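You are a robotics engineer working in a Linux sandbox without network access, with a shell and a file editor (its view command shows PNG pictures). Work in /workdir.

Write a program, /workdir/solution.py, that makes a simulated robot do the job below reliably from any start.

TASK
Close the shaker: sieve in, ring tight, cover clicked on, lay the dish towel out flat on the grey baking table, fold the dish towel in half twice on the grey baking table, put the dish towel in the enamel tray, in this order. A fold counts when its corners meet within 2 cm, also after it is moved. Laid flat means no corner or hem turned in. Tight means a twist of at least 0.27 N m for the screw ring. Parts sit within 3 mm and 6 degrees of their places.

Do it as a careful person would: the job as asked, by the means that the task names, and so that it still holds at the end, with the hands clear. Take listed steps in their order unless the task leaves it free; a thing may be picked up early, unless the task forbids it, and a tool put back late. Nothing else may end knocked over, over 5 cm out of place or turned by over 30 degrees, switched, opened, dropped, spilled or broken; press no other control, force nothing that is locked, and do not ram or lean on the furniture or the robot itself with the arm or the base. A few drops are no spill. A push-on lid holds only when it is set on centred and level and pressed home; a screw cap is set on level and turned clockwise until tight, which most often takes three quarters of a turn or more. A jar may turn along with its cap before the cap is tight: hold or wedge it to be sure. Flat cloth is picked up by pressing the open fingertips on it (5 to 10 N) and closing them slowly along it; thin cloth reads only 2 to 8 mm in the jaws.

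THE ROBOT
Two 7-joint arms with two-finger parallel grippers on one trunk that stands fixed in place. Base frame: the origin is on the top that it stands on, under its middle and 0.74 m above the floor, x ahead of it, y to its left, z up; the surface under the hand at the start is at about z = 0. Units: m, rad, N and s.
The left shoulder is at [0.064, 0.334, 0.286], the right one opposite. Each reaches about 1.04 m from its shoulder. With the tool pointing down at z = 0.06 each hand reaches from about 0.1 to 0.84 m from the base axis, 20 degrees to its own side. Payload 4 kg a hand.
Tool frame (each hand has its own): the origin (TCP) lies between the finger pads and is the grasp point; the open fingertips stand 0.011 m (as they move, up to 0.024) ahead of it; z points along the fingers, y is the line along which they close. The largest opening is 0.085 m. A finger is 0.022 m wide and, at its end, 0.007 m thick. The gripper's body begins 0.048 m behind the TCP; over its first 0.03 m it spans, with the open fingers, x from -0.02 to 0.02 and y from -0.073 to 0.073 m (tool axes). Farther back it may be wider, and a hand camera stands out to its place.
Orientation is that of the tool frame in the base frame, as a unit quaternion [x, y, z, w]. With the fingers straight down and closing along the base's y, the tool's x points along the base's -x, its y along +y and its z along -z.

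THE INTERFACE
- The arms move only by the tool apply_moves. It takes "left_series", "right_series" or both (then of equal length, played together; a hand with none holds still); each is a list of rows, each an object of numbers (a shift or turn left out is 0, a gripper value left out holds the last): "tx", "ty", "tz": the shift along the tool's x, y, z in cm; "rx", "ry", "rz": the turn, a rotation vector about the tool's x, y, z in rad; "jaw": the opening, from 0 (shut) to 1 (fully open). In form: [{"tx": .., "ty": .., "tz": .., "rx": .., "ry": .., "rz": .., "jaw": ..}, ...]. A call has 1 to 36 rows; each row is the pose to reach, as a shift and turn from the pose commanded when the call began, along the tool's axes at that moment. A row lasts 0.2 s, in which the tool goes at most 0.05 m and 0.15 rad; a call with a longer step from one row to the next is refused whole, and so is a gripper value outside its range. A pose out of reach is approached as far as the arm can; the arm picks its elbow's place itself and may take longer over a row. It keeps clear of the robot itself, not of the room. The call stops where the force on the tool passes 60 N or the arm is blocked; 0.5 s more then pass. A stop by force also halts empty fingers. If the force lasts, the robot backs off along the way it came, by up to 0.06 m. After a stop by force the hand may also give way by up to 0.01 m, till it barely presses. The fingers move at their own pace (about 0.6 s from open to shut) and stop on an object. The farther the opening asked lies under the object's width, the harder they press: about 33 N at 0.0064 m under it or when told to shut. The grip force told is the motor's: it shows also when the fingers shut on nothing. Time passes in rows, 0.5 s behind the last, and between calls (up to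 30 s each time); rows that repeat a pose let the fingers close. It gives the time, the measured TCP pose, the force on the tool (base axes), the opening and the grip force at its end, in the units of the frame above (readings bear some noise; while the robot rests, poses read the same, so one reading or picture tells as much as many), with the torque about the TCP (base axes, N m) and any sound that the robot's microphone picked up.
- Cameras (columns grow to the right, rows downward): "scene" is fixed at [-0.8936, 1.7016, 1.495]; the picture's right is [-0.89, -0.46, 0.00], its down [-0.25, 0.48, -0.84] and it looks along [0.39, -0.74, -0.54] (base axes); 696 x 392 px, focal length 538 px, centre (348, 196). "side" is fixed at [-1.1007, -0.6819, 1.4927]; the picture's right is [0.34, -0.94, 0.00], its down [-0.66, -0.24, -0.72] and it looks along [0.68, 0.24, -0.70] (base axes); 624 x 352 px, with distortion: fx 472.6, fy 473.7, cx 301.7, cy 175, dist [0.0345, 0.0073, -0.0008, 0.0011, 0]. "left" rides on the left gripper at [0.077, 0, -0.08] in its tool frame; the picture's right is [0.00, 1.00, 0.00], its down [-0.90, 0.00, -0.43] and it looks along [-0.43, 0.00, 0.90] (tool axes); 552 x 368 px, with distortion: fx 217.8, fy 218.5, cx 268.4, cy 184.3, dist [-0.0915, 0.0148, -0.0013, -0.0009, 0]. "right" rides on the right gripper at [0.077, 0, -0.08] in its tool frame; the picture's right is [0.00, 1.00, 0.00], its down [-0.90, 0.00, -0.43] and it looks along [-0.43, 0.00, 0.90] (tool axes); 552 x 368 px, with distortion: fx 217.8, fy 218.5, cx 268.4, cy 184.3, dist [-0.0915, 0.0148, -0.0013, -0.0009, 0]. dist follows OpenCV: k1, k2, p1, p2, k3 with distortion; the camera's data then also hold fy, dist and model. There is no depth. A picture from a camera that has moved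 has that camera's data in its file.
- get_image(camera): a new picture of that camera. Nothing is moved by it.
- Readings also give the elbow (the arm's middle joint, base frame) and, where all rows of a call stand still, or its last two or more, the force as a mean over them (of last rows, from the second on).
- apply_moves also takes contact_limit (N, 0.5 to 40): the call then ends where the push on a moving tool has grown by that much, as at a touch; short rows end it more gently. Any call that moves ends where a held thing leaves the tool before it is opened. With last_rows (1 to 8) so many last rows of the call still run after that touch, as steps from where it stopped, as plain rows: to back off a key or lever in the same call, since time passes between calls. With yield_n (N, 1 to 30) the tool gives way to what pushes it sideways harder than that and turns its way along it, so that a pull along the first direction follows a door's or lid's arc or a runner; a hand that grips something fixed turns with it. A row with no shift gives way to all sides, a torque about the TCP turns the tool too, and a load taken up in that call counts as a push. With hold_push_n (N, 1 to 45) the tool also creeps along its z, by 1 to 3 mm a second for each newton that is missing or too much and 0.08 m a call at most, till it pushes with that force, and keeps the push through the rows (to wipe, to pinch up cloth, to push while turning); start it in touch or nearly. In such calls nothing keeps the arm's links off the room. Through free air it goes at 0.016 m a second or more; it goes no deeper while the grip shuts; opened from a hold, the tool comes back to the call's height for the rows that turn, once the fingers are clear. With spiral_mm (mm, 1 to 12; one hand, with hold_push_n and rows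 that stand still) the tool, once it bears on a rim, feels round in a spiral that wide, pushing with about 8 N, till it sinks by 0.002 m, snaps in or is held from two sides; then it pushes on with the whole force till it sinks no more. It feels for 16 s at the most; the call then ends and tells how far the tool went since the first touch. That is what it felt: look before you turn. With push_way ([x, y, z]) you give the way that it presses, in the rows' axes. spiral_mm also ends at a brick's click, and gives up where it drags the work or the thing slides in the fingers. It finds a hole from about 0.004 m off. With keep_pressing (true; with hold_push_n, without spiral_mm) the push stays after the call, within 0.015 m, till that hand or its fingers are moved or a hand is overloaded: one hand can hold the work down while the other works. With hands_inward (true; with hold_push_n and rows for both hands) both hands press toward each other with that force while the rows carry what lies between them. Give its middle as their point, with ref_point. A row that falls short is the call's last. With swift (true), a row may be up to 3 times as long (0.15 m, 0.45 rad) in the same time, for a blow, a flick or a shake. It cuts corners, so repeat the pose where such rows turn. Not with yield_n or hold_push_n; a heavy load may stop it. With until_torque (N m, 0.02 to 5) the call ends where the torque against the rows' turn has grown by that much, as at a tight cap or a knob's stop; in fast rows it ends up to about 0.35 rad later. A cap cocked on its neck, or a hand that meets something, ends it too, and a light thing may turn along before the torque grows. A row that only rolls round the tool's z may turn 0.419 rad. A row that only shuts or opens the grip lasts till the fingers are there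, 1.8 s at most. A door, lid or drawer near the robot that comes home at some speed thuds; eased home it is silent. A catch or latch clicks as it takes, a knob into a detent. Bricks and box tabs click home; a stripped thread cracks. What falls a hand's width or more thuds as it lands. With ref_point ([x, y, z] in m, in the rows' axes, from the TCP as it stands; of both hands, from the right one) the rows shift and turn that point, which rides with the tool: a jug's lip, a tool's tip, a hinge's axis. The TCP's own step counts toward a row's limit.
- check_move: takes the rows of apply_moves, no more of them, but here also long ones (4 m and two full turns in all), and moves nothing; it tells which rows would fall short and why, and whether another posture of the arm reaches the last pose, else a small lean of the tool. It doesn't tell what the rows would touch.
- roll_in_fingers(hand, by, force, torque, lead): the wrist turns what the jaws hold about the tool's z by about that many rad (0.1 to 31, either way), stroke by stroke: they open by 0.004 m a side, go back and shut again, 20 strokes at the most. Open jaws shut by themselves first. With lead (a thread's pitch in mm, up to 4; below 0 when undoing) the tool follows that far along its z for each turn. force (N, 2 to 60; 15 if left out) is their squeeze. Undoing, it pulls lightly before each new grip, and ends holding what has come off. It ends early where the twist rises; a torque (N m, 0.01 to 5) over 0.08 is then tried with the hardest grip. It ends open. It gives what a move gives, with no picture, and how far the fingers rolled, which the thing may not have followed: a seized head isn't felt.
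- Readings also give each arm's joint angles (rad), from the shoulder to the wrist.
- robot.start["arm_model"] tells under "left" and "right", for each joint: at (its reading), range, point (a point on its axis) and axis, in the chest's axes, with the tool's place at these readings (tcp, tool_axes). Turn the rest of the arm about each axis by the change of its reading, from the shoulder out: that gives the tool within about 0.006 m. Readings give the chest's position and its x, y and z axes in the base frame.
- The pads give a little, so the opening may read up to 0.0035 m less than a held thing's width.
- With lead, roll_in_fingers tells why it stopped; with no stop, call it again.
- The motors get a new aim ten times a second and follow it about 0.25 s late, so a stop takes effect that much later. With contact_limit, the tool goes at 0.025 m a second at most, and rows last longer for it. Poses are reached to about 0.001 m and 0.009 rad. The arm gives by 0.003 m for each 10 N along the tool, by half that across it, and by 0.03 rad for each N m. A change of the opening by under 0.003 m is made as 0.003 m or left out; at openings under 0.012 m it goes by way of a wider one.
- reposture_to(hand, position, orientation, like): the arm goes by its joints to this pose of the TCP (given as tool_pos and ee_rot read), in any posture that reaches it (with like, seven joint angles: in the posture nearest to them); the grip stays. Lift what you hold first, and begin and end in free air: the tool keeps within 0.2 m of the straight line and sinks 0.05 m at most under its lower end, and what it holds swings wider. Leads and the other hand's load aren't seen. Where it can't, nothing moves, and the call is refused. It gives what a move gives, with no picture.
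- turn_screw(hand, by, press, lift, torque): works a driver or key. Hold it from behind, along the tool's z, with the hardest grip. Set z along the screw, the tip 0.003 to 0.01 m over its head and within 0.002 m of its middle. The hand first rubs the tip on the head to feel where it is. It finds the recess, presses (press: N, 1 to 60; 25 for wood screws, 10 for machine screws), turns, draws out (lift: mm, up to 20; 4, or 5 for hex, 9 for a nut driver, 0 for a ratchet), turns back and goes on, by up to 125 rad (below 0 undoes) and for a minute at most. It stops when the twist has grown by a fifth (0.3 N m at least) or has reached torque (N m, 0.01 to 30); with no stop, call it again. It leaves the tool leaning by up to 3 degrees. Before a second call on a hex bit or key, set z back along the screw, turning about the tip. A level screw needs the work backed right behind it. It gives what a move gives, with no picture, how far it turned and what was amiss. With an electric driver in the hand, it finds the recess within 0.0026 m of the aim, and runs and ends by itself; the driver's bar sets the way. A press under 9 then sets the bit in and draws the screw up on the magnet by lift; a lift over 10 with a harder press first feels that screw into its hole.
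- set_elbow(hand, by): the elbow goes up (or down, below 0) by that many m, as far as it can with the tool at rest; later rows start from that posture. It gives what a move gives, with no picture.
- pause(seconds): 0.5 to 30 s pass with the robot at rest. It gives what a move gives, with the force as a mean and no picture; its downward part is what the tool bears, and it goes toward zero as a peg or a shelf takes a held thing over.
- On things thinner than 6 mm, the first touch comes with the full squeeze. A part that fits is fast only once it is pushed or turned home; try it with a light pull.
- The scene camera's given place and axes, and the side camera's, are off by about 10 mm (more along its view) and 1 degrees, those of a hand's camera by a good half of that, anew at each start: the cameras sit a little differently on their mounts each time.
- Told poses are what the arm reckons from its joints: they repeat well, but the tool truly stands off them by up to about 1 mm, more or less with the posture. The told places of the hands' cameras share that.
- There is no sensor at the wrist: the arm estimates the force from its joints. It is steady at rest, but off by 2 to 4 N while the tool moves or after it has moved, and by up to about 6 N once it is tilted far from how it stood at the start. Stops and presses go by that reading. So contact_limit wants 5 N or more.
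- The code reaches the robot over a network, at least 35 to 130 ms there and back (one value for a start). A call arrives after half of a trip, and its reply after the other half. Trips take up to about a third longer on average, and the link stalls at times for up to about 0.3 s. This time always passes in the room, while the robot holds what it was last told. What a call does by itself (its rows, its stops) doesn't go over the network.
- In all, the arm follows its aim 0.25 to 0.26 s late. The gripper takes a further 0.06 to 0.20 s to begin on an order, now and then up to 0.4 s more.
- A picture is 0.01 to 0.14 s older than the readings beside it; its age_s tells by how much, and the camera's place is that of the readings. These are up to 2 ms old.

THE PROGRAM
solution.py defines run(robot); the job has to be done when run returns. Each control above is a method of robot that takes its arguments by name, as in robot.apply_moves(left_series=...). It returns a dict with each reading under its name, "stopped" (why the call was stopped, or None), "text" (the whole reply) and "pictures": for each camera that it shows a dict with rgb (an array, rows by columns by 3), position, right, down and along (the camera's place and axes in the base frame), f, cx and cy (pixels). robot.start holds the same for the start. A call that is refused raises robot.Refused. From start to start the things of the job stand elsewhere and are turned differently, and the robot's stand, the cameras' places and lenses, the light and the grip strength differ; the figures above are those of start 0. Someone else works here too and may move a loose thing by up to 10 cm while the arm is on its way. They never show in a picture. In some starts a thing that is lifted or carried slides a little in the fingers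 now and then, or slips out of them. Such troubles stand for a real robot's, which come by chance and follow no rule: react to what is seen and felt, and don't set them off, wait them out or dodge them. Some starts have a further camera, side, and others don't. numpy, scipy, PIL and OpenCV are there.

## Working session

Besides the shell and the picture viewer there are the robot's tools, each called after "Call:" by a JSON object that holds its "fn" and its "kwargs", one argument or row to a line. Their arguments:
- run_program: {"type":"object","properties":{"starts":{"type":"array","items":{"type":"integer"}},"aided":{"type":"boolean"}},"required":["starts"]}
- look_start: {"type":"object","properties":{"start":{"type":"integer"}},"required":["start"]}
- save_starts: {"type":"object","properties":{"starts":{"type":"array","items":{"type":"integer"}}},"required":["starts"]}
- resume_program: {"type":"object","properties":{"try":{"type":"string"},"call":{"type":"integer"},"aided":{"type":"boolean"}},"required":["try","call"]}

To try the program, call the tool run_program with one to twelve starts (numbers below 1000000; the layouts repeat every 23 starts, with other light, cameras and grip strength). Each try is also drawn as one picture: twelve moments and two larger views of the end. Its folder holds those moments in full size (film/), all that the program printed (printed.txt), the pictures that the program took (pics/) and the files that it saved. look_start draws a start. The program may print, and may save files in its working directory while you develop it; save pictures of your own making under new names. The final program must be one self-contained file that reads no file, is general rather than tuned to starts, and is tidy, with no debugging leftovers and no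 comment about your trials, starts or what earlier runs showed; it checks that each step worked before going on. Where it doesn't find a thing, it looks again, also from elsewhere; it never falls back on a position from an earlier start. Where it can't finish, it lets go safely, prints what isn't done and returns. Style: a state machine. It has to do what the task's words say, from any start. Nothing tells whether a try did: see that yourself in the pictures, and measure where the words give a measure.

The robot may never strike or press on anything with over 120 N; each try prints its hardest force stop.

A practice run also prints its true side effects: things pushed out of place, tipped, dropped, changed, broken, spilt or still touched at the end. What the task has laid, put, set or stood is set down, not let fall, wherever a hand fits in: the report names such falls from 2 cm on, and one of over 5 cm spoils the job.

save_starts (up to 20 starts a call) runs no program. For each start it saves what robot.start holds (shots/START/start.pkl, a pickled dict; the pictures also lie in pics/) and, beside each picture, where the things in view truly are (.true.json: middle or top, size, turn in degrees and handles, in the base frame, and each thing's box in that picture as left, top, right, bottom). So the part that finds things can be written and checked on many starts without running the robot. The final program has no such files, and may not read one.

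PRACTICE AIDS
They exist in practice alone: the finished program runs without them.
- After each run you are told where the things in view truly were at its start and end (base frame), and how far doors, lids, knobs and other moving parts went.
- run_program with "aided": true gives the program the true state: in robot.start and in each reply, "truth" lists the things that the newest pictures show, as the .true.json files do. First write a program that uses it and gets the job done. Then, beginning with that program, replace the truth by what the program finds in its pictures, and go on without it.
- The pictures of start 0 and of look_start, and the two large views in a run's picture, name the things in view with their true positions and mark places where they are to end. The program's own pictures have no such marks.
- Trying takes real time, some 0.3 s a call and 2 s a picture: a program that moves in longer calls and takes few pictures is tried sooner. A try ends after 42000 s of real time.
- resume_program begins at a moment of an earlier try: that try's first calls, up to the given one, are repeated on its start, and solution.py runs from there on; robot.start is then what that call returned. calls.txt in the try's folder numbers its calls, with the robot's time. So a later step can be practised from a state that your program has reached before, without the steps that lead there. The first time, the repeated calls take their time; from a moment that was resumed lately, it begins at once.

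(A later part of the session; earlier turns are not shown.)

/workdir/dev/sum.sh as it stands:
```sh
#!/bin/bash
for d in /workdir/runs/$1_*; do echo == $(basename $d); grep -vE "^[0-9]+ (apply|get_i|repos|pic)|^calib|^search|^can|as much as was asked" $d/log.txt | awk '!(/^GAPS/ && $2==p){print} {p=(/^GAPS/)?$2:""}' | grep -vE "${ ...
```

```bash
cd /workdir && dev/sum.sh 035 | cut -c1-220 | tail -70; ls runs/035_start*/
```

```text
== 035_start3
lift right [0.2627, -0.2309, 0.0] {'centre': [0.156, -0.186, 0.025], 'own_corners': [[0.227, -0.292, 0.001], [0.125, -0.169, 0.001], [0.03, -0.14, 0.0
GAPS hang (449 206 573) (491 233 165) (419 162 126) (514 245 402) 01:411 32:303 03:187 12:108 02:450 13:238 0.08
GAPS shaken (447 204 571) (509 271 165) (462 177 129) (515 266 408) 01:416 32:297 03:187 12:111 02:443 13:243 0.08
GAPS survey (428 -329 16) (519 0 1) (427 -32 1) (517 -191 2) 01:341 32:182 03:164 12:97 02:297 13:191 0.27
tail [0.46, 0.032, 0.0] 2.0687 length 0.4017
GAPS shut (428 -330 16) (523 7 1) (423 -21 1) (515 -191 2) 01:350 32:193 03:164 12:103 02:309 13:198 0.26
GAPS hang (443 -285 134) (505 -143 487) (426 -189 431) (521 -275 125) 01:385 32:331 03:79 12:107 02:312 13:385 0.1
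GAPS shaken (473 -256 125) (511 -128 494) (419 -215 431) (507 -213 116) 01:392 32:327 03:55 12:141 02:313 13:387 0.09
GAPS survey (484 -105 6) (413 296 1) (393 217 1) (548 -93 2) 01:407 32:346 03:65 12:81 02:334 13:411 0.32
tail [0.47, -0.097, 0.0] 2.1063 length 0.4659
GAPS shut (485 -89 3) (413 296 1) (392 217 1) (553 -104 4) 01:391 32:359 03:69 12:81 02:319 13:423 0.32
GAPS hang (480 201 559) (472 235 159) (479 238 68) (559 211 341) 01:401 32:285 03:232 12:91 02:492 13:203 0.09
GAPS shaken (472 206 558) (433 208 160) (473 195 64) (507 218 333) 01:399 32:272 03:228 12:104 02:494 13:188 0.09
GAPS survey (469 -330 1) (439 8 1) (514 159 11) (550 -105 5) 01:339 32:266 03:239 12:168 02:491 13:158 0.32
tail [0.517, 0.155, 0.0] 1.7725 length 0.527
GAPS shut (469 -330 1) (441 8 1) (508 147 15) (560 -111 4) 01:339 32:263 03:237 12:154 02:478 13:168 0.32
GAPS taut (635 -291 363) (596 111 163) (588 288 378) (657 -66 292) 01:450 32:370 03:236 12:278 02:581 13:227 0.16
FAILED the left hand would come too near the furniture
== 035_start6
lift right [0.2586, -0.2254, 0.0] {'centre': [0.157, -0.206, 0.027], 'own_corners': [[0.221, -0.309, 0.001], [0.12, -0.196, 0.001], [0.02, -0.173, 0.0
GAPS hang (446 208 551) (414 176 286) (431 279 242) (468 186 603) 01:268 32:374 03:60 12:113 02:317 13:321 0.08
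GAPS shaken (447 202 550) (433 211 277) (465 319 244) (467 186 603) 01:273 32:382 03:58 12:117 02:328 13:328 0.08
GAPS survey (420 -310 2) (457 -82 1) (441 64 3) (466 -354 33) 01:230 32:419 03:70 12:146 02:374 13:274 0.3
tail [0.444, 0.059, 0.0] 1.6588 length 0.4298
FAILED the left hand does not hold the towel
runs/035_start3/:
calls.txt
film
film.png
log.txt
p005r.pkl
p005r.png
p011l.pkl
p011lhang.png
p013l.pkl
p013lshaken.png
p015l.pkl
p015l.png
p015map.png
p018l.pkl
p018lshut.png
p023r.pkl
p023rhang.png
p025r.pkl
p025rshaken.png
p027map.png
p027r.pkl
p027r.png
p030r.pkl
p030rshut.png
p035l.pkl
p035lhang.png
p037l.pkl
p037lshaken.png
p039l.pkl
p039l.png
p039map.png
p042l.pkl
p042lshut.png
p045l.pkl
p045ltaut.png
pics
printed.txt
solution.py

runs/035_start6/:
calls.txt
film
film.png
log.txt
p005r.pkl
p005r.png
p011l.pkl
p011lhang.png
p013l.pkl
p013lshaken.png
p015l.pkl
p015l.png
p015map.png
pics
printed.txt
solution.py
```

```bash
cd /workdir && cat src/f_towel.py && cat dev/t.py && cat dev/hooks.py
```

```text
# ---------------------------------------------------------------- handling the towel

def touching(point, axes, width, clearance):
    """Where the TCP stands when the lowest corners of the pads are just over a point of the table."""
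    return at_height(point, clearance) - axes[:, 2] * tip_ahead(width) + axes[:, 0] * np.clip(0.11 * axes[2, 0], -0.011, 0.011)


def leaned(axes, angle):
    """A hand's axes with the fingers leaning further toward +x."""
    return turned(-Y * angle) @ axes


def pinch_axes(hand, point, way=None):
    """A hand's axes for a pinch at a point of the table, closing along `way` if the arm reaches there upright."""
    bearing, distance = heading(point - SHOULDER[hand]), norm((point - SHOULDER[hand])[:2])
    pitch = math.asin(np.clip((distance - np.clip(distance, 0.27, 0.7)) / 0.31, -0.6, 0.6))
    if pitch or way is None:
        return down(bearing + PI, pitch)
    easy = bearing + PI + SIDE[hand] * 1.19
    return down(easy + wrapped(heading(way) + PI / 2 - easy, PI))


class Towel:
    """Untangles, spreads and folds the towel on the free part of the table in front of both arms."""

    SURVEY = {h: to((0.49, 0.18 * SIDE[h], 0.28), inward(h, 0), OPEN) for h in HANDS}
    ASIDE = {h: to((0.47, 0.45 * SIDE[h], 0.25), inward(h, 0.6), OPEN) for h in HANDS}
    NEAR = 0.33                 # where the near hem is laid

    def __init__(self, arms, eyes):
        self.arms, self.eyes = arms, eyes
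        self.red_things = []    # outlines of what must not be taken for the towel

    # -- seeing

    def take_posture(self):
        for hand in HANDS:
            self.arms.reposture(hand, *self.SURVEY[hand][:2])

    def outline(self, *hands):
        outline = Outline(Plan([self.eyes.look(h) for h in hands], (0.48, 0), (0.25, 0.38), self.red_things))
        draw(self.arms, outline)  # DEV
        return outline

    def clear(self, tip):
        """Whether the fingers have room round a tip."""
        return self.board.beyond(tip.place)[0] > 0.03

    def survey(self):
        """Look down on the working area with both cameras."""
        self.arms.leave(self.SURVEY)
        return self.outline(*HANDS)

    def find(self):
        """Points of the towel, wherever it lies."""
        stations = [('right', (0.38, -0.2, 0.22), down(1.1 * PI)), *[(h, *self.SURVEY[h][:2]) for h in HANDS],
                    ('right', (0.42, -0.6, 0.28), down(0.8 * PI, 0.1)), ('left', (0.38, 0.3, 0.28), down(PI))]
        for hand, position, axes in stations:
            points = red_patch(self.eyes.look_from(hand, vec(*position), axes), self.red_things)
            if points is not None:
                return points
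        raise Failed('the towel was not found')

    # -- gripping

    def check_hold(self, *hands):
        for hand in hands:
            if self.arms.width(hand) < 0.0006:
                raise Failed(f'the {hand} hand does not hold the towel')

    def shake(self, hands, stroke):
        places = {h: self.arms.place(h) for h in hands}
        self.arms.go(*[{h: to(places[h] + stroke * share) for h in hands} for share in (0.5, -0.5) * 3 + (0, 0)], step=0.149, swift=True)

    def pinch(self, spots, width, push=7, clearance=0.003, before=()):
        """Pinch the cloth up from the table; spots gives a point and the hand's axes for each hand."""
        arms = self.arms
        goals = {h: touching(point, axes, width, clearance) for h, (point, axes) in spots.items()}
        arms.go(*before, {h: to(goals[h] + Z * 0.06, spots[h][1], width) for h in spots}, {h: to(goals[h]) for h in spots})
        rows = [{}] * 2 + [{'jaw': float(w / OPEN)} for w in np.arange(width - 0.01, 0.012, -0.01)] + [{'jaw': 0}]
        arms.call('apply_moves', **{h + '_series': rows for h in spots}, hold_push_n=push)
        self.check_hold(*spots)

    def pinch_tips(self, tips):
        spots = {h: tip.place - tip.out * 0.009 for h, tip in tips.items()}
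        self.pinch({h: (spots[h], pinch_axes(h, spots[h], tip.out)) for h, tip in tips.items()}, 0.038)
        snap(self.eyes, 'shut', list(tips))  # DEV

    # -- untangling

    def take_edge(self):
        """Grip the towel anywhere at its edge; tells with which hand."""
        arms, points = self.arms, self.find()
        hand = 'left' if np.median(points[:, 1]) > 0.05 else 'right'
        rim = points[cv2.convexHull(points[:, :2].astype(np.float32), returnPoints=False).ravel()]
        spot = rim[np.argmin(np.abs(norm((rim - SHOULDER[hand])[:, :2]) - 0.42) + np.maximum(0.3 - rim[:, 0], 0))]
        spot = spot + unit(points[norm(points - spot) < 0.06].mean(axis=0) - spot) * 0.016
        axes = pinch_axes(hand, spot)
        say('lift', hand, spot, thing(arms, 'dish towel'))  # DEV
        above = touching(spot, axes, 0.055, 0.03)
        arms.go({hand: to(above + Z * 0.1, axes, 0.055), OTHER[hand]: self.ASIDE[OTHER[hand]]}, {hand: to(above)})
        arms.feel(hand, -Z * 0.027, 8)
        arms.call('apply_moves', **{hand + '_series': [{}] + [{'jaw': j} for j in (0.45, 0.25, 0)]}, hold_push_n=7)
        self.check_hold(hand)
        return hand

    def drag(self, hand):
        """Let the towel hang from one hand and draw it out across the table; gives the tip that trails behind."""
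        arms, other = self.arms, OTHER[hand]

        def pose(y, z, pitch):
            return {hand: to((0.47, SIDE[hand] * y, z), inward(hand, pitch))}

        arms.leave({other: self.ASIDE[other]})
        arms.go({hand: to(at_height(arms.place(hand), 0.15))}, pose(0.1, 0.5, 1.1), pose(-0.17, 0.6, 1.35), soft=3)
        snap(self.eyes, 'hang', [other])  # DEV
        self.shake([hand], Y * 0.14)
        snap(self.eyes, 'shaken', [other])  # DEV
        arms.go(pose(-0.1, 0.48, 1.3), pose(0.16, 0.21, 0.9), {**pose(0.37, 0.04, 0.6), other: self.SURVEY[other]}, soft=3)
        self.check_hold(hand)
        tips = self.outline(other).tips()
        if not tips:
            raise Failed("the towel's tail is not in view")
        return max(tips, key=lambda tip: norm(tip.place - arms.place(hand)))

    def untangle(self):
        """Hand over hand until two corners are held that lie far apart, then lay the towel out by them."""
        arms, hand, length = self.arms, self.take_edge(), 0
        for _ in range(5):
            tail = self.drag(hand)
            last, length = length, norm((tail.place - arms.place(hand))[:2])
            say('tail', tail.place, tail.angle, 'length', length)  # DEV
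            self.pinch_tips({OTHER[hand]: tail})
            if min(last, length) > 0.45:
                return self.lay_out()
            arms.go({hand: to(width=0.04), 'rows': 2})
            arms.leave({hand: to(arms.place(hand) + vec(0, 0.04 * SIDE[hand], 0.06))})
            hand = OTHER[hand]
        raise Failed('the towel stays tangled')

    # -- spreading

    def spread(self, ends):
        """Lift the towel by the ends of a long hem and lay it out anew."""
        self.pinch_tips(dict(zip(HANDS, sorted(ends, key=lambda end: -end.place[1]))))
        self.lay_out()

    def lay_out(self):
        """Let the towel hang taut between the hands, lay it down toward the robot and brush the held corners flat."""
        arms, near = self.arms, self.NEAR
        half = norm((arms.place('left') - arms.place('right'))[:2]) / 2 - 0.01

        def both(x, z, lean, aside=0.0):
            axes = {h: leaned(inward(h, 0, -PI / 4), lean) for h in HANDS}
            return {h: to(vec(x, SIDE[h] * (half + aside), z) - axes[h][:, 2] * tip_ahead(0), axes[h]) for h in HANDS}

        arms.go({h: to(at_height(arms.place(h), 0.1)) for h in HANDS}, both(0.55, 0.28, 0.4), both(0.6, 0.37, 0.6), soft=3)
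        self.check_hold(*HANDS)
        arms.go(both(0.6, 0.37, 0.6, 0.295 - half), step=0.003, contact_limit=6)
        half = (arms.place('left') - arms.place('right'))[1] / 2 - 0.004
        snap(self.eyes, 'taut', ['left'])  # DEV
        arms.go(both(0.56, 0.37, 0.6))
        self.shake(HANDS, Z * 0.12)
        snap(self.eyes, 'zshake', ['left'])  # DEV
        self.shake(HANDS, X * 0.14)
        snap(self.eyes, 'xshake', ['left'])  # DEV
        arms.go(both(near + 0.365, 0.35, 0.6), both(near + 0.275, 0.28, 0.5), both(near + 0.185, 0.19, 0.35),
                both(near + 0.02, 0.025, -0.05, -0.002), both(near, 0.008, -0.05, -0.004), soft=3)
        self.check_hold(*HANDS)
        snap(self.eyes, 'laid')  # DEV
        arms.go({**{h: to(width=0.04) for h in HANDS}, 'rows': 2})
        snap(self.eyes, 'open')  # DEV
        arms.leave(both(near - 0.01, 0.07, 0, 0.01))
def run(robot):
    arms,eyes,towel=setup(robot)
    towel.take_posture()
    try:
        towel.untangle()
        for _ in range(2):
            o=towel.survey(); hem=o.long_hem(towel.clear)
            if not hem: return
            towel.spread(hem)
        o=towel.survey(); c=o.corners(); say('corners',c,o.bluntness(c),o.area)
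    except Failed as e:
        say('FAILED',e)
def keep(arms, camera, picture, cam=None, tag=''):
    name='p%03d%s'%(arms.calls,camera[0])
    d=dict(picture); d['last']={k:v for k,v in arms.reading.items() if k not in('pictures','arm_model')}; d['truth']=arms.truth; d['cam']=camera
    if cam: d['mount']=cam.mount.copy(); d['grey']=cam.grey
    pickle.dump(d,open(name+'.pkl','wb'))
    cv2.imwrite(name+tag+'.png',picture['rgb'][:,:,::-1])
    if not tag: say(arms.calls,'pic',name)
def thing(arms,name):
    if not isinstance(name,str): name={'can':'shaker can','sieve':'sieve top','ring':'screw ring','cover':'dust cover'}[name.name]
    t=next((t for t in arms.truth or [] if t['name']==name),None)
    return t and {k:v for k,v in t.items() if k in('centre','tilt','own_corners','lies_open','yaw')}
    
def corners(arms):
    return np.array(thing(arms,'dish towel')['own_corners'])
def gaps(arms,tag):
    t=thing(arms,'dish towel')
    if not t: return say('GAPS',tag,'unseen')
    c=np.array(t['own_corners']); D=lambda i,j:int(1000*norm(c[i]-c[j]))
    say('GAPS',tag,' '.join('(%d %d %d)'%tuple(np.round(p*1000)) for p in c),'01:%d 32:%d 03:%d 12:%d 02:%d 13:%d'%(D(0,1),D(3,2),D(0,3),D(1,2),D(0,2),D(1,3)),t.get('lies_open'))
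def snap(eyes,tag,hands=HANDS):
    for h in hands:
        p=eyes.arms.call('get_image',camera=h)['pictures'][h]; keep(eyes.arms,h,p,eyes.cameras.get(h),tag)
    gaps(eyes.arms,tag)
def lowest(arms):
    t=thing(arms,'dish towel')
    if not t: return 'unseen'
    c=np.array(t['own_corners']); return 'true', int(c[:,2].argmin()), c[c[:,2].argmin()].tolist()
def draw(arms,o):
    p=o.plan; im=cv2.applyColorMap(np.clip((p.dye+0.2)*200,0,255).astype(np.uint8),cv2.COLORMAP_TURBO)
    for q,tr in zip(((o.points-p.origin)*1000).astype(int),o.true): im[q[0],q[1]]=255*tr
    t=thing(arms,'dish towel')
    for i,c in enumerate(t['own_corners'] if t else []):
        q=((np.array(c)-p.origin)*1000).astype(int); cv2.circle(im,(int(q[1]),int(q[0])),2,(255,0,255),-1)
    for tip in o.tips():
        q=((tip.place-p.origin)*1000).astype(int); r=(q+tip.out*30).astype(int); cv2.line(im,(int(q[1]),int(q[0])),(int(r[1]),int(r[0])),(255,255,255) if tip.angle<1.9 else (0,0,0),2)
    cv2.imwrite('p%03dmap.png'%arms.calls,im[::-1,::-1]); gaps(arms,'survey')
def start_no(): return int(os.getcwd().split('start')[-1])
def setup(robot,cached=True):
    arms=Arms(robot); eyes=Eyes(arms); towel=Towel(arms,eyes); f='/workdir/dev/state_%d.pkl'%start_no()
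    if not os.path.exists(f):
        sh=Shaker(arms,eyes); sh.prepare()
        pickle.dump(({h:(c.mount,c.grey) for h,c in eyes.cameras.items()},sh.can,[RING.solid(*sh.loose[RING])] if RING in sh.loose else []),open(f,'wb'))
    cams,can,towel.red_things=pickle.load(open(f,'rb'))
    towel.board=Board(vec(0.135,0.16,0,0.1,0.125))
    for h in HANDS: eyes.cameras[h].mount,eyes.cameras[h].grey=cams[h]
    return arms,eyes,towel
```

```bash
cd /workdir && cat src/a_base.py
```

```text
"""Close a shaker, then lay out, fold and put away a dish towel, with two arms and their hand cameras."""
import collections
import itertools
import math
import os, pickle, time  # DEV

import cv2
import numpy as np
from scipy.ndimage import gaussian_filter1d, minimum_filter1d
from scipy.optimize import least_squares
from scipy.spatial.transform import Rotation as Rot

PI = math.pi
X, Y, Z = np.eye(3)
HANDS = ('left', 'right')
SIDE = {'left': 1, 'right': -1}
OTHER = {'left': 'right', 'right': 'left'}
SHOULDER = {h: np.array([0.06, 0.33 * SIDE[h], 0.286]) for h in HANDS}
OPEN = 0.085                    # widest opening of the jaws
LOOK_DOWN = 0.44                # pitch of a hand whose camera looks straight down
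WALL_X, WALL_Y = 0.73, -0.925
CUPBOARD_X, CUPBOARD_Z = 0.405, 0.745
_log = []  # DEV
def say(*a):  # DEV
    if not _log: _log.append(open('log.txt', 'a', buffering=1))  # DEV
    print(*[np.round(x, 4).tolist() if isinstance(x, (np.ndarray, float)) else x for x in a], file=_log[0])  # DEV


class Failed(Exception):
    """A step did not work out; the state machine decides what follows."""


class Parted(Failed):
    """A move ended because something that the fingers touched has left them."""


# ---------------------------------------------------------------- geometry

def vec(*values):
    return np.array(values, float)


def norm(v):
    return np.linalg.norm(v, axis=-1)


def unit(v):
    return np.asarray(v, float) / np.maximum(norm(v), 1e-12)[..., None]


def turned(rotvec):
    return Rot.from_rotvec(rotvec).as_matrix()


def at_height(p, z):
    return vec(p[0], p[1], z)


def heading(v):
    return math.atan2(v[1], v[0])


def wrapped(angle, period=2 * PI):
    return (angle + period / 2) % period - period / 2


def down(yaw, pitch=0.0):
    """Fingers down. At yaw pi the camera is on the +x side; pitch leans the fingers toward the camera."""
    return turned(Z * yaw) @ np.diag([-1.0, 1.0, -1.0]) @ turned(Y * pitch)


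def inward(hand, pitch, swing=0.0):
    """Fingers leaning toward the other arm with the camera beneath; swing points them toward +x."""
    return down(PI + SIDE[hand] * (PI / 2 + swing), -pitch)


def tip_ahead(width):
    """How far the fingertips stand ahead of the TCP at an opening."""
    return 0.011 + 0.013 * (1 - (width / OPEN) ** 2)


def to(position=None, axes=None, width=None):
    """One hand's part of a key pose; what is left out stays as it is."""
    return None if position is None else np.array(position, float), axes, width


def hand_spheres(position, axes, width):
    """Centres and radii of spheres that stand for the fingers, the gripper, its camera and the wrist."""
    tip, half = tip_ahead(width), width / 2
    finger = [(half + 0.0035, tip - 0.003, 0.003), (half + 0.005, tip - 0.016, 0.005),
              (half + 0.009, tip - 0.034, 0.008), (0.6 * half + 0.036, -0.06, 0.013)]
    balls = [(x * max(0.004, 0.011 - r), y * s, z, r) for y, z, r in finger for x in (-1, 1) for s in (-1, 1)]
    balls += [(0, 0, -0.075, 0.03), (0, 0, -0.11, 0.042), (0, 0, -0.2, 0.05), (0, 0, -0.31, 0.055),
              (0.077, 0, -0.085, 0.025), (0.06, 0, -0.17, 0.04)]
    balls = np.array(balls)
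    return position + balls[:, :3] @ axes.T, balls[:, 3]


def room_clearance(position, axes):
    """Distance of a hand's body from the table, the walls and the cupboard."""
    centres, radii = hand_spheres(position, axes, 0.04)
    x, y, z = centres[-10:].T
    cupboard = np.hypot(np.maximum(CUPBOARD_X - x, 0), np.maximum(CUPBOARD_Z - z, 0))
    return (np.min([cupboard, WALL_X - x, y - WALL_Y, z], axis=0) - radii[-10:]).min()


# ---------------------------------------------------------------- motion

class Chain:
    """Kinematics of one arm, used to choose plain elbow-up postures."""

    def __init__(self, start, hand):
        model, chest = start['arm_model'][hand], np.array(start['chest position'])
        self.at, self.range = np.array(model['at']), np.array(model['range'])
        self.points, self.axes = np.array(model['point']) + chest, unit(model['axis'])
        self.tcp = np.array(model['tcp']) + chest
        self.tool = Rot.from_matrix(np.array(model['tool_axes']).T).as_matrix()

    def forward(self, joints):
        axes, shift = np.eye(3), np.zeros(3)
        for point, step in zip(self.points, turned(self.axes * (joints - self.at)[:, None])):
            shift, axes = shift + axes @ (point - step @ point), axes @ step
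        return axes @ self.tcp + shift, axes @ self.tool

    def posture(self, position, axes):
        def misfit(joints):
            p, r = self.forward(joints)
            return np.r_[(p - position) * 10, Rot.from_matrix(r.T @ axes).as_rotvec() * 3,
                         joints * [0, 0.002, 0.02, 0, 0.004, 0, 0.002]]

        low, high = self.range[:, 0] + 0.05, self.range[:, 1] - 0.05
        low[5] = 0.05
        base = heading(position - self.points[0]) * self.axes[0][2]
        seeds = [np.clip([base, 0.5, 0, 1.6, 0, 1.0, roll], low + 0.01, high - 0.01) for roll in (0, 2, -2)]
        return min((least_squares(misfit, q, bounds=(low, high)) for q in seeds), key=lambda fit: fit.cost).x


class Arms:
    """Moves both hands through key poses given in the base frame, and keeps the newest readings."""

    def __init__(self, robot):
        self.robot, self.reading = robot, robot.start
        self.calls, self.truth = 0, robot.start.get('truth')  # DEV
        if 'arm_model' not in robot.start: robot.start['arm_model'] = pickle.load(open('/workdir/shots/0/start.pkl', 'rb'))['arm_model']; robot.start.setdefault('chest position', [0, 0, 0.2858])  # DEV
        self.chain = {h: Chain(robot.start, h) for h in HANDS}

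    def place(self, hand):
        return np.array(self.reading[hand + '_tool_pos'])

    def axes(self, hand):
        return Rot.from_quat(self.reading[hand + '_ee_rot']).as_matrix()

    def width(self, hand):
        return self.reading[hand + '_gripper_width']

    def force(self, hand):
        return np.array(self.reading[hand + '_force'])

    def call(self, control, **arguments):
        t0 = time.time(); self.calls += 1  # DEV
        try:
            reply = getattr(self.robot, control)(**arguments)
        except self.robot.Refused as refusal:
            say(self.calls, control, 'REFUSED', refusal)  # DEV
            raise Failed(f'{control} was refused: {refusal}') from None
        if 'left_tool_pos' in reply:
            self.reading = reply
            say(self.calls, control[:5], 't=%.1f(%d)' % (reply['time'], time.time() - t0), *['%s %s F%s w%.4f' % (h[0], np.round(self.place(h), 4).tolist(), reply[h + '_force'], self.width(h)) for h in HANDS if h + '_series' in arguments or arguments.get('hand') == h])  # DEV
            [say('    |', l[:200]) for l in reply['text'].split('\n') if not l.startswith(('time:', 'left_', 'right_', 'chest', 'left joints', 'right joints', 'stops so'))]  # DEV
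        if control == 'check_move' and 'short' in reply['text']: say(self.calls, 'check', reply['text'][:150])  # DEV
        if reply.get('truth'): self.truth = reply['truth']  # DEV
        return reply

    def series(self, hand, poses):
        """Rows for apply_moves that lead through these poses."""
        origin, frame = self.place(hand), self.axes(hand)
        rows = []
        for position, axes, width in poses:
            change = np.r_[frame.T @ (position - origin) * 100, Rot.from_matrix(frame.T @ axes).as_rotvec()]
            rows.append(dict(zip(('tx', 'ty', 'tz', 'rx', 'ry', 'rz'), change.tolist())))
            if width is not None:
                rows[-1]['jaw'] = float(np.clip(width / OPEN, 0, 1))
        return rows

    def path(self, keys, step, soft):
        """One pose per row and hand. Corners are rounded over `soft` rows, else the ends are eased."""
        hands = [h for h in HANDS if any(h in key for key in keys)]
        now = {h: (self.place(h), self.axes(h)) for h in hands}
        poses = {h: [] for h in hands}
        for index, key in enumerate(keys):
            legs, count = {}, key.get('rows', 1)
            for h in hands:
                (p, r), (q, s, width) = now[h], key.get(h, to())
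                now[h] = q, s = p if q is None else q, r if s is None else s
                legs[h] = p, r, q - p, Rot.from_matrix(r.T @ s).as_rotvec(), width
                count = max(count, math.ceil(max(norm(q - p) / step, norm(legs[h][3]) / 0.135)))
            shares = [1.0] * count
            if not soft and count >= 3 and index == len(keys) - 1:
                shares[-1:] = [0.7, 0.3]
            if not soft and count >= 3 and index == 0:
                shares[:1] = [0.3, 0.7]
            for u in np.cumsum(shares) / sum(shares):
                for h, (p, r, shift, turn, width) in legs.items():
                    poses[h].append((p + shift * u, r @ turned(turn * u), width))
        for h in hands if soft else ():
            padded = [(self.place(h), self.axes(h), None)] * (soft - 1) + poses[h] + poses[h][-1:] * (soft - 1)
            windows = [padded[i:i + soft] for i in range(len(padded) - soft + 1)]
            poses[h] = [(np.mean([p for p, _, _ in w], axis=0),
                         Rot.from_matrix([r for _, r, _ in w]).mean().as_matrix(), w[0][2]) for w in windows]
        return poses

    def go(self, *keys, step=0.046, soft=0, **options):
        """Move through key poses, each a dict of hand: to(...), with 'rows' for its least duration."""
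        poses = self.path(keys, step, soft)
        for h, rows in poses.items():
            least = min(0.008, room_clearance(self.place(h), self.axes(h)) - 0.002)
            if min(room_clearance(p, r) for p, r, _ in rows) < least:
                raise Failed(f'the {h} hand would come too near the furniture')
        count = len(next(iter(poses.values())))
        size = math.ceil(count / math.ceil(count / 36))
        for first in range(0, count, size):
            rows = {h + '_series': self.series(h, poses[h][first:first + size]) for h in poses}
            reply = self.call('apply_moves', **rows, **options)
            if 'out of reach' in reply['text']:
                raise Failed('a pose was out of reach')
            if reply['stopped'] and 'as was asked' not in reply['text']:
                raise (Parted if 'left the tool' in reply['text'] else Failed)(reply['stopped'])
            if reply['stopped']:
                break
        return reply

    def move(self, hand, *keys, **options):
        return self.go(*[{hand: key} for key in keys], **options)

    def grip(self, hand, width, rows=2):
        return self.go({hand: to(width=width), 'rows': rows})

    def leave(self, key, **options):
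        """Move to one key pose with fingers that are not meant to keep what they touch."""
        for _ in range(3):
            try:
                return self.go(key, **options)
            except Parted:
                pass
        return self.go(key, **options)

    def settle(self, hand, position, axes):
        """Take out what is left of the arm's following error."""
        if norm((self.place(hand) - position)[:2]) > 0.0005:
            self.go({hand: to(position, axes), 'rows': 2})

    def feel(self, hand, shift, limit=6):
        """Move slowly until the hand or its load touches something; tells whether it did."""
        return bool(self.move(hand, to(self.place(hand) + shift), step=0.004, contact_limit=limit)['stopped'])

    def reaches(self, hand, *keys):
        poses = self.path([{hand: key} for key in keys], 1.0, 0)[hand]
        if min(room_clearance(p, r) for p, r, _ in poses) < 0.008:
            return False
        poses = poses[::-1][::math.ceil(len(poses) / 12)][::-1] if len(poses) > 36 else poses
        return 'fall short' not in self.call('check_move', **{hand + '_series': self.series(hand, poses)})['text']

    def reposture(self, hand, position, axes):
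        position = np.array(position, float)
        self.call('reposture_to', hand=hand, position=position.tolist(),
                  orientation=Rot.from_matrix(axes).as_quat().tolist(),
                  like=self.chain[hand].posture(position, axes).tolist())

    def travel(self, hand, position, axes, width=None):
        """Go through free air: straight if the arm can, else by its joints."""
        if self.reaches(hand, to(position, axes, width)):
            self.move(hand, to(position, axes, width))
        else:
            self.reposture(hand, position, axes)
            if width is not None:
                self.grip(hand, width)
```

```bash
cd /workdir && cat src/e_sight.py src/b_view.py
```

```text
# ---------------------------------------------------------------- seeing the towel and the tray

LONG, SHORT = 0.495, 0.336      # the towel's sides
Tip = collections.namedtuple('Tip', 'place out angle')


def disc(radius):
    return cv2.getStructuringElement(cv2.MORPH_ELLIPSE, (2 * radius + 1,) * 2)


def dye(view):
    """How much of the towel's red each pixel shows; wood and enamel, which are yellow too, show none."""
    return view.redness - np.maximum(view.yellowness, 0) * 0.8


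class Plan:
    """Views joined into a map of a level plane, with a pixel to the millimetre (rows along x, columns along y)."""

    def __init__(self, views, centre, reach, solids=(), height=0.002):
        self.origin = vec(centre[0] - reach[0], centre[1] - reach[1], height)
        cells = np.moveaxis(np.mgrid[:int(2000 * reach[0]), :int(2000 * reach[1])], 0, -1)
        points = self.world(cells)
        self.dye, self.level, self.yellow, best = (np.zeros(cells.shape[:2], np.float32) for _ in range(4))
        for view in views:
            coarse = view.project(self.world(np.moveaxis(np.mgrid[1.5:len(cells):4, 1.5:cells.shape[1]:4], 0, -1)))
            pixels = cv2.resize(coarse.astype(np.float32), None, fx=4, fy=4)[:len(cells), :cells.shape[1]]
            pixels = np.pad(pixels, [(0, n - m) for n, m in zip(cells.shape, pixels.shape)], 'edge')
            sharpness = (sample(view.clear(solids, 4), pixels) > 0.99) * (view.place[2] - height) / norm(points - view.place) ** 3
            better = sharpness > best
            for target, image in ((self.dye, dye(view)), (self.level, view.level), (self.yellow, view.yellowness)):
                target[better] = sample(image, pixels)[better]
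            best = np.maximum(best, sharpness)
        self.seen = best > 0

    def world(self, cells):
        return self.origin + np.concatenate([cells * 0.001, np.zeros(np.shape(cells)[:-1] + (1,))], axis=-1)

    def at(self, image, points):
        return sample(image.astype(np.float32), (points - self.origin)[..., 1::-1] * 1000)

    def grain(self, points, way):
        """How well the checks round these points run along and across a direction, from -1 to 1."""
        smooth = cv2.GaussianBlur(self.dye, (0, 0), 1.5)
        slope = (cv2.Sobel(smooth, -1, 0, 1) + 1j * cv2.Sobel(smooth, -1, 1, 0)) * np.exp(-1j * heading(way))
        power = np.abs(slope) ** 2 * cv2.erode(self.seen.astype(np.uint8), disc(5))
        fit, misfit = (self.at(cv2.blur(power * wave(4 * np.angle(slope)), (36, 36)), points) for wave in (np.cos, np.sin))
        return fit / (np.hypot(fit, misfit) + 1e-3)

    def towel(self):
        """The cells that the towel covers: its checks, with the pale stripes between them closed."""
        dyed = self.dye > np.maximum(0.1, 0.45 * cv2.dilate(self.dye, disc(3)))
        dyed = cv2.morphologyEx(dyed.astype(np.uint8), cv2.MORPH_OPEN, np.ones((3, 3)))
        dyed &= cv2.dilate((self.dye > 0.45).astype(np.uint8), disc(16))
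        patches = blobs(cv2.morphologyEx(dyed, cv2.MORPH_CLOSE, disc(9)), 6000)
        if not patches:
            raise Failed('the towel is not in view')
        return patches[0]


class Outline:
    """The edge of the towel on a plan, as points in order round it."""

    def __init__(self, plan):
        self.plan, self.mask = plan, plan.towel()
        cells = max(cv2.findContours(self.mask.astype(np.uint8), cv2.RETR_EXTERNAL, cv2.CHAIN_APPROX_NONE)[0], key=len)
        self.area, cells = cv2.contourArea(cells) * 1e-6, cells[:, 0, ::-1]
        self.points = plan.world(cells) * [1, 1, 0]
        self.true = cv2.erode(plan.seen.astype(np.uint8), disc(4), borderValue=0)[tuple(cells.T)] > 0
        self.centre = plan.world(np.argwhere(self.mask).mean(axis=0)) * [1, 1, 0]

    def line(self, start, end):
        """The straight piece of edge near a stretch: a point on it, and its direction."""
        along = unit(end - start)
        offsets = self.points[self.true] - start
        near = (0 < offsets @ along) & (offsets @ along < norm(end - start)) & (np.abs(offsets @ np.cross(Z, along)) < 0.02)
        if near.sum() < 25:
            raise Failed("the towel's edge is not in view")
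        dx, dy, x, y = cv2.fitLine((offsets[near, :2] * 1000).astype(np.float32), cv2.DIST_L1, 0, 0.01, 0.01).ravel()
        return start + vec(x, y, 0) / 1000, vec(dx, dy, 0) * np.sign(vec(dx, dy, 0) @ along)

    def corner(self, tip, first, second, span=0.11):
        """Where the edges that leave a tip in about these directions meet, and their true directions."""
        for _ in range(2):
            (p, first), (q, second) = (self.line(tip + way * 0.022, tip + way * span) for way in (first, second))
            if abs(first @ second) > 0.9:
                raise Failed('the towel has no corner there')
            tip = p + first * np.linalg.solve(np.c_[first[:2], -second[:2]], (q - p)[:2])[0]
        return tip, first, second

    def tips(self):
        """Where the outline comes to a point: the place, the way it points and its angle."""
        ring, found = gaussian_filter1d(self.points, 3, axis=0, mode='wrap'), []
        back, ahead = (unit(np.roll(ring, shift, axis=0) - ring) for shift in (26, -26))
        angles, out = np.arccos(np.clip((back * ahead).sum(axis=1), -1, 1)), -unit(back + ahead)
        convex = self.plan.at(self.mask, ring - out * 0.01) > self.plan.at(self.mask, ring + out * 0.01)
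        angles[~convex | ~minimum_filter1d(self.true, 21, mode='wrap')] = PI
        for i in np.flatnonzero((angles == minimum_filter1d(angles, 51, mode='wrap')) & (angles < 2.5)):
            found.append(Tip(self.points[i], out[i], angles[i]))
        return found

    def long_hem(self, usable=bool):
        """The two tips that are likeliest to be the ends of an uncovered long hem; None if there are none."""
        found = []
        for first, second in itertools.combinations(filter(usable, self.tips()), 2):
            way, length = second.place - first.place, norm(second.place - first.place)
            if LONG - 0.075 < length < LONG + 0.025:
                line, inside = first.place + np.linspace(0.08, 0.92, 16)[:, None] * way, unit(np.cross(Z, way))
                inside *= np.sign(inside @ (self.centre - first.place))
                straight = self.plan.grain(line + inside * 0.028, way).mean()
                bare = 1 - self.plan.at(self.mask, line - inside * 0.02).mean()
                blunt = sum(max(0, tip.angle - 1.75) for tip in (first, second))
                found.append((straight + 0.5 * bare - blunt - 6 * abs(length - LONG), first, second))
                say('hem', first.place, second.place, 'len %.3f straight %.2f bare %.2f blunt %.2f -> %.2f' % (length, straight, bare, blunt, found[-1][0]))  # DEV
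        return max(found, key=lambda hem: hem[0])[1:] if found else None

    def corners(self):
        """The corners of a four-sided towel, anticlockwise, beginning with a long side that runs toward +y or +x."""
        centre, size, angle = cv2.minAreaRect((self.points[:, :2] * 1000).astype(np.float32))
        along = turned(Z * (math.radians(angle) + PI / 2 * (size[1] > size[0])))[:, 0]
        along *= np.sign(along @ (0.5, 1, 0))
        across = np.cross(Z, along)
        return np.array([self.corner((vec(*centre, 0) + along * a * max(size) / 2 + across * b * min(size) / 2) / 1000,
                                     -along * a, -across * b)[0] for a, b in ((-1, -1), (1, -1), (1, 1), (-1, 1))])

    def bluntness(self, corners):
        return np.array([norm(self.points - corner).min() for corner in corners])


def red_patch(view, solids=()):
    """Where the towel lies as one view shows it, as points of the table; None if it does not show."""
    red = cv2.morphologyEx(((dye(view) > 0.45) * view.clear(solids)).astype(np.uint8), cv2.MORPH_OPEN, np.ones((2, 2)))
    for patch in blobs(cv2.morphologyEx(red, cv2.MORPH_CLOSE, disc(6)), 300)[:2]:
        points = view.on_plane(pixels_of(patch), 0.02) * [1, 1, 0]
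        x, y, _ = np.median(points, axis=0)
        if -0.07 < x < WALL_X and WALL_Y < y < 0.47:
            return points
    return None

# ---------------------------------------------------------------- pictures

class Camera:
    """What is learnt about a camera: its offset from the told pose (own axes) and how it renders grey."""

    def __init__(self):
        self.mount, self.grey = np.zeros(6), None


class View:
    """One picture, with its geometry and its colours relative to the grey table."""

    def __init__(self, picture, camera, tool=None, load=None):
        self.camera, self.tool, self.load = camera, tool, load
        self.told = np.array(picture['position'], float)
        self.told_axes = Rot.from_matrix(np.column_stack([picture[k] for k in ('right', 'down', 'along')])).as_matrix()
        self.focal = vec(picture['f'], picture.get('fy', picture['f']))
        self.centre = vec(picture['cx'], picture['cy'])
        self.dist = np.array(picture.get('dist', np.zeros(5)), float)
        rgb = picture['rgb'].astype(np.float32)
        level = rgb.mean(axis=2)
        bright = (level >= np.median(level)) & (rgb.max(axis=2) < 250)
        if camera.grey is None:
            camera.grey = np.median(rgb[bright] / level[bright, None], axis=0)
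        self.rgb = rgb / (camera.grey * np.median(level[bright])).astype(np.float32)
        red, green, blue = cv2.split(cv2.GaussianBlur(self.rgb, (0, 0), 0.6))
        self.level = (red + green + blue) / 3
        self.redness = np.log((red + 0.06) / (green + 0.06))
        self.yellowness = np.log((green + 0.06) / (blue + 0.06))
        self.colour = cv2.merge([self.level, 1.5 * (red - green), 1.5 * (green - blue)])

    @property
    def place(self):
        return self.told + self.told_axes @ self.camera.mount[:3]

    @property
    def axes(self):
        return self.told_axes @ turned(self.camera.mount[3:])

    def project(self, points):
        local = (points - self.place) @ self.axes
        flat = local[..., :2] / np.maximum(local[..., 2:], 1e-3)
        x, y = np.moveaxis(flat / np.maximum(norm(flat) / 2, 1)[..., None], -1, 0)
        k1, k2, p1, p2, k3 = self.dist
        r2 = x * x + y * y
        scale = 1 + r2 * (k1 + r2 * (k2 + r2 * k3))
        return np.stack([x * scale + 2 * p1 * x * y + p2 * (r2 + 2 * x * x),
                         y * scale + 2 * p2 * x * y + p1 * (r2 + 2 * y * y)], axis=-1) * self.focal + self.centre

    def rays(self, pixels):
        matrix = np.array([[self.focal[0], 0, self.centre[0]], [0, self.focal[1], self.centre[1]], [0, 0, 1]])
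        flat = cv2.undistortPoints(np.array(pixels, float).reshape(-1, 1, 2), matrix, self.dist).reshape(-1, 2)
        return unit(np.c_[flat, np.ones(len(flat))] @ self.axes.T)

    def on_plane(self, pixels, height):
        rays = self.rays(pixels)
        return self.place + rays * ((height - self.place[2]) / np.minimum(rays[:, 2:], -1e-3))

    def clear(self, solids=(), margin=3):
        """1 where the picture is hidden neither by the hand's fingers and load nor by the hull of one of the solids."""
        mask = np.ones(self.level.shape, np.uint8)
        solids = list(solids)
        if self.tool is not None:
            position, axes, width = self.tool
            tip, half = tip_ahead(width), width / 2
            sections = [(0.011, half, half + 0.008, tip), (0.011, half, half + 0.012, tip - 0.036),
                        (0.019, half - 0.006, half + 0.03, tip - 0.042), (0.02, 0, 0.075, -0.055)]
            solids += [] if self.load is None else [position + self.load @ axes.T]
            for side in (-1, 1):
                rims = [[(x * s, y * side, z) for s in (-1, 1) for y in (inner, outer)] for x, inner, outer, z in sections]
                solids += [position + np.array(a + b) @ axes.T for a, b in zip(rims, rims[1:])]
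        for solid in solids:
            cv2.fillConvexPoly(mask, cv2.convexHull(np.round(self.project(solid)).astype(np.int32)), 0)
        return cv2.erode(mask, np.ones((2 * margin + 1,) * 2), borderValue=0).astype(np.float32)


def sample(image, pixels):
    """Values of an image at an array of pixel positions of any shape; 0 outside."""
    flat = pixels.reshape(-1, 2).astype(np.float32)
    grid = np.resize(flat, (-(-len(flat) // 1024), 1024, 2))
    values = cv2.remap(image, grid[..., 0], grid[..., 1], cv2.INTER_LINEAR)
    return values.reshape(-1, *image.shape[2:])[:len(flat)].reshape(pixels.shape[:-1] + image.shape[2:])


def blobs(mask, least=1):
    """The connected parts of a mask, largest first."""
    _, labels, stats, _ = cv2.connectedComponentsWithStats(mask.astype(np.uint8))
    return [labels == i + 1 for i in np.argsort(-stats[1:, cv2.CC_STAT_AREA]) if stats[i + 1, cv2.CC_STAT_AREA] >= least]


def pixels_of(mask):
    return np.argwhere(mask)[:, ::-1].astype(float)


def outward(view, points, along):
    """Pixels of points on a curve, and the curve's normals in the picture (to the right of `along`, seen from above)."""
    pixels = view.project(points)
    tangent = unit(view.project(points + along * 0.0005) - pixels)
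    return pixels, np.stack([-tangent[..., 1], tangent[..., 0]], axis=-1)


def nearest_edges(image, pixels, normals, reach):
    """Offset along each normal to the best edge within reach, and its contrast. In a
    one-channel image only edges count that fall along the normal."""
    steps = np.arange(-reach - 1, reach + 1.01, 0.25)
    profile = sample(image, pixels[:, None] + steps[:, None] * normals[:, None])
    fall = profile[:, :-6] - profile[:, 6:]
    contrast, steps = norm(fall) if fall.ndim == 3 else fall, steps[3:-3]
    peak = np.pad((contrast[:, 1:-1] >= contrast[:, :-2]) & (contrast[:, 1:-1] > contrast[:, 2:]), ((0, 0), (1, 1)))
    best = np.argmax(peak * contrast * np.exp(-(steps / reach) ** 2), axis=1).clip(1, len(steps) - 2)
    before, top, after = (contrast[np.arange(len(best)), best + i] for i in (-1, 0, 1))
    shift = np.clip((before - after) / np.minimum(2 * (before - 2 * top + after), -1e-6), -0.5, 0.5)
    return steps[best] + 0.25 * shift, top * peak[np.arange(len(best)), best]


def fit_outline(guess, outline, sights, reaches, prior, faint=0.05):
    """Fit a model's outline to the edges in pictures.

    outline(values, view) gives points, tangents and which of them show; sights are (view, image, clear mask);
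    prior(values) gives further residuals. Returns the values and the share of the outline found in place."""
    values = np.array(guess, float)
    for reach in reaches:
        found, shown = [], 0
        for view, image, clear in sights:
            points, along, shows = outline(values, view)
            pixels, normals = outward(view, points, along)
            offset, contrast = nearest_edges(image, pixels, normals, reach)
            shows = shows & (sample(clear, pixels) > 0.9)
            weight = np.sqrt(np.clip(contrast / (3 * faint), 0, 1)) * (contrast > faint) * shows
            found.append((view, pixels + normals * offset[:, None], normals, weight))
            shown += shows.sum()

        def misses(v):
            return np.concatenate([((view.project(outline(v, view)[0]) - edge) * normals).sum(axis=1) * weight
                                   for view, edge, normals, weight in found])

        scale = 0.25 * reach
        values = least_squares(lambda v: np.r_[np.arcsinh(misses(v) / scale) * scale, prior(v)], values,
                               x_scale=0.01, max_nfev=12).x
    weights = np.concatenate([f[3] for f in found])
    return values, ((np.abs(misses(values)) < 0.8 * weights) & (weights > 0)).sum() / max(shown, 12)


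class Eyes:
    """Takes pictures with the hand cameras."""

    def __init__(self, arms):
        self.arms, self.cameras = arms, {h: Camera() for h in HANDS}

    def look(self, hand, load=None):
        """A new view; load is the outline of what the hand holds, as points in the tool's frame."""
        picture = self.arms.call('get_image', camera=hand)['pictures'][hand]
        keep(self.arms, hand, picture, self.cameras[hand])  # DEV
        return View(picture, self.cameras[hand], (self.arms.place(hand), self.arms.axes(hand), self.arms.width(hand)), load)

    def look_from(self, hand, position, axes, load=None):
        self.arms.travel(hand, position, axes, OPEN if load is None else None)
        return self.look(hand, load)
```

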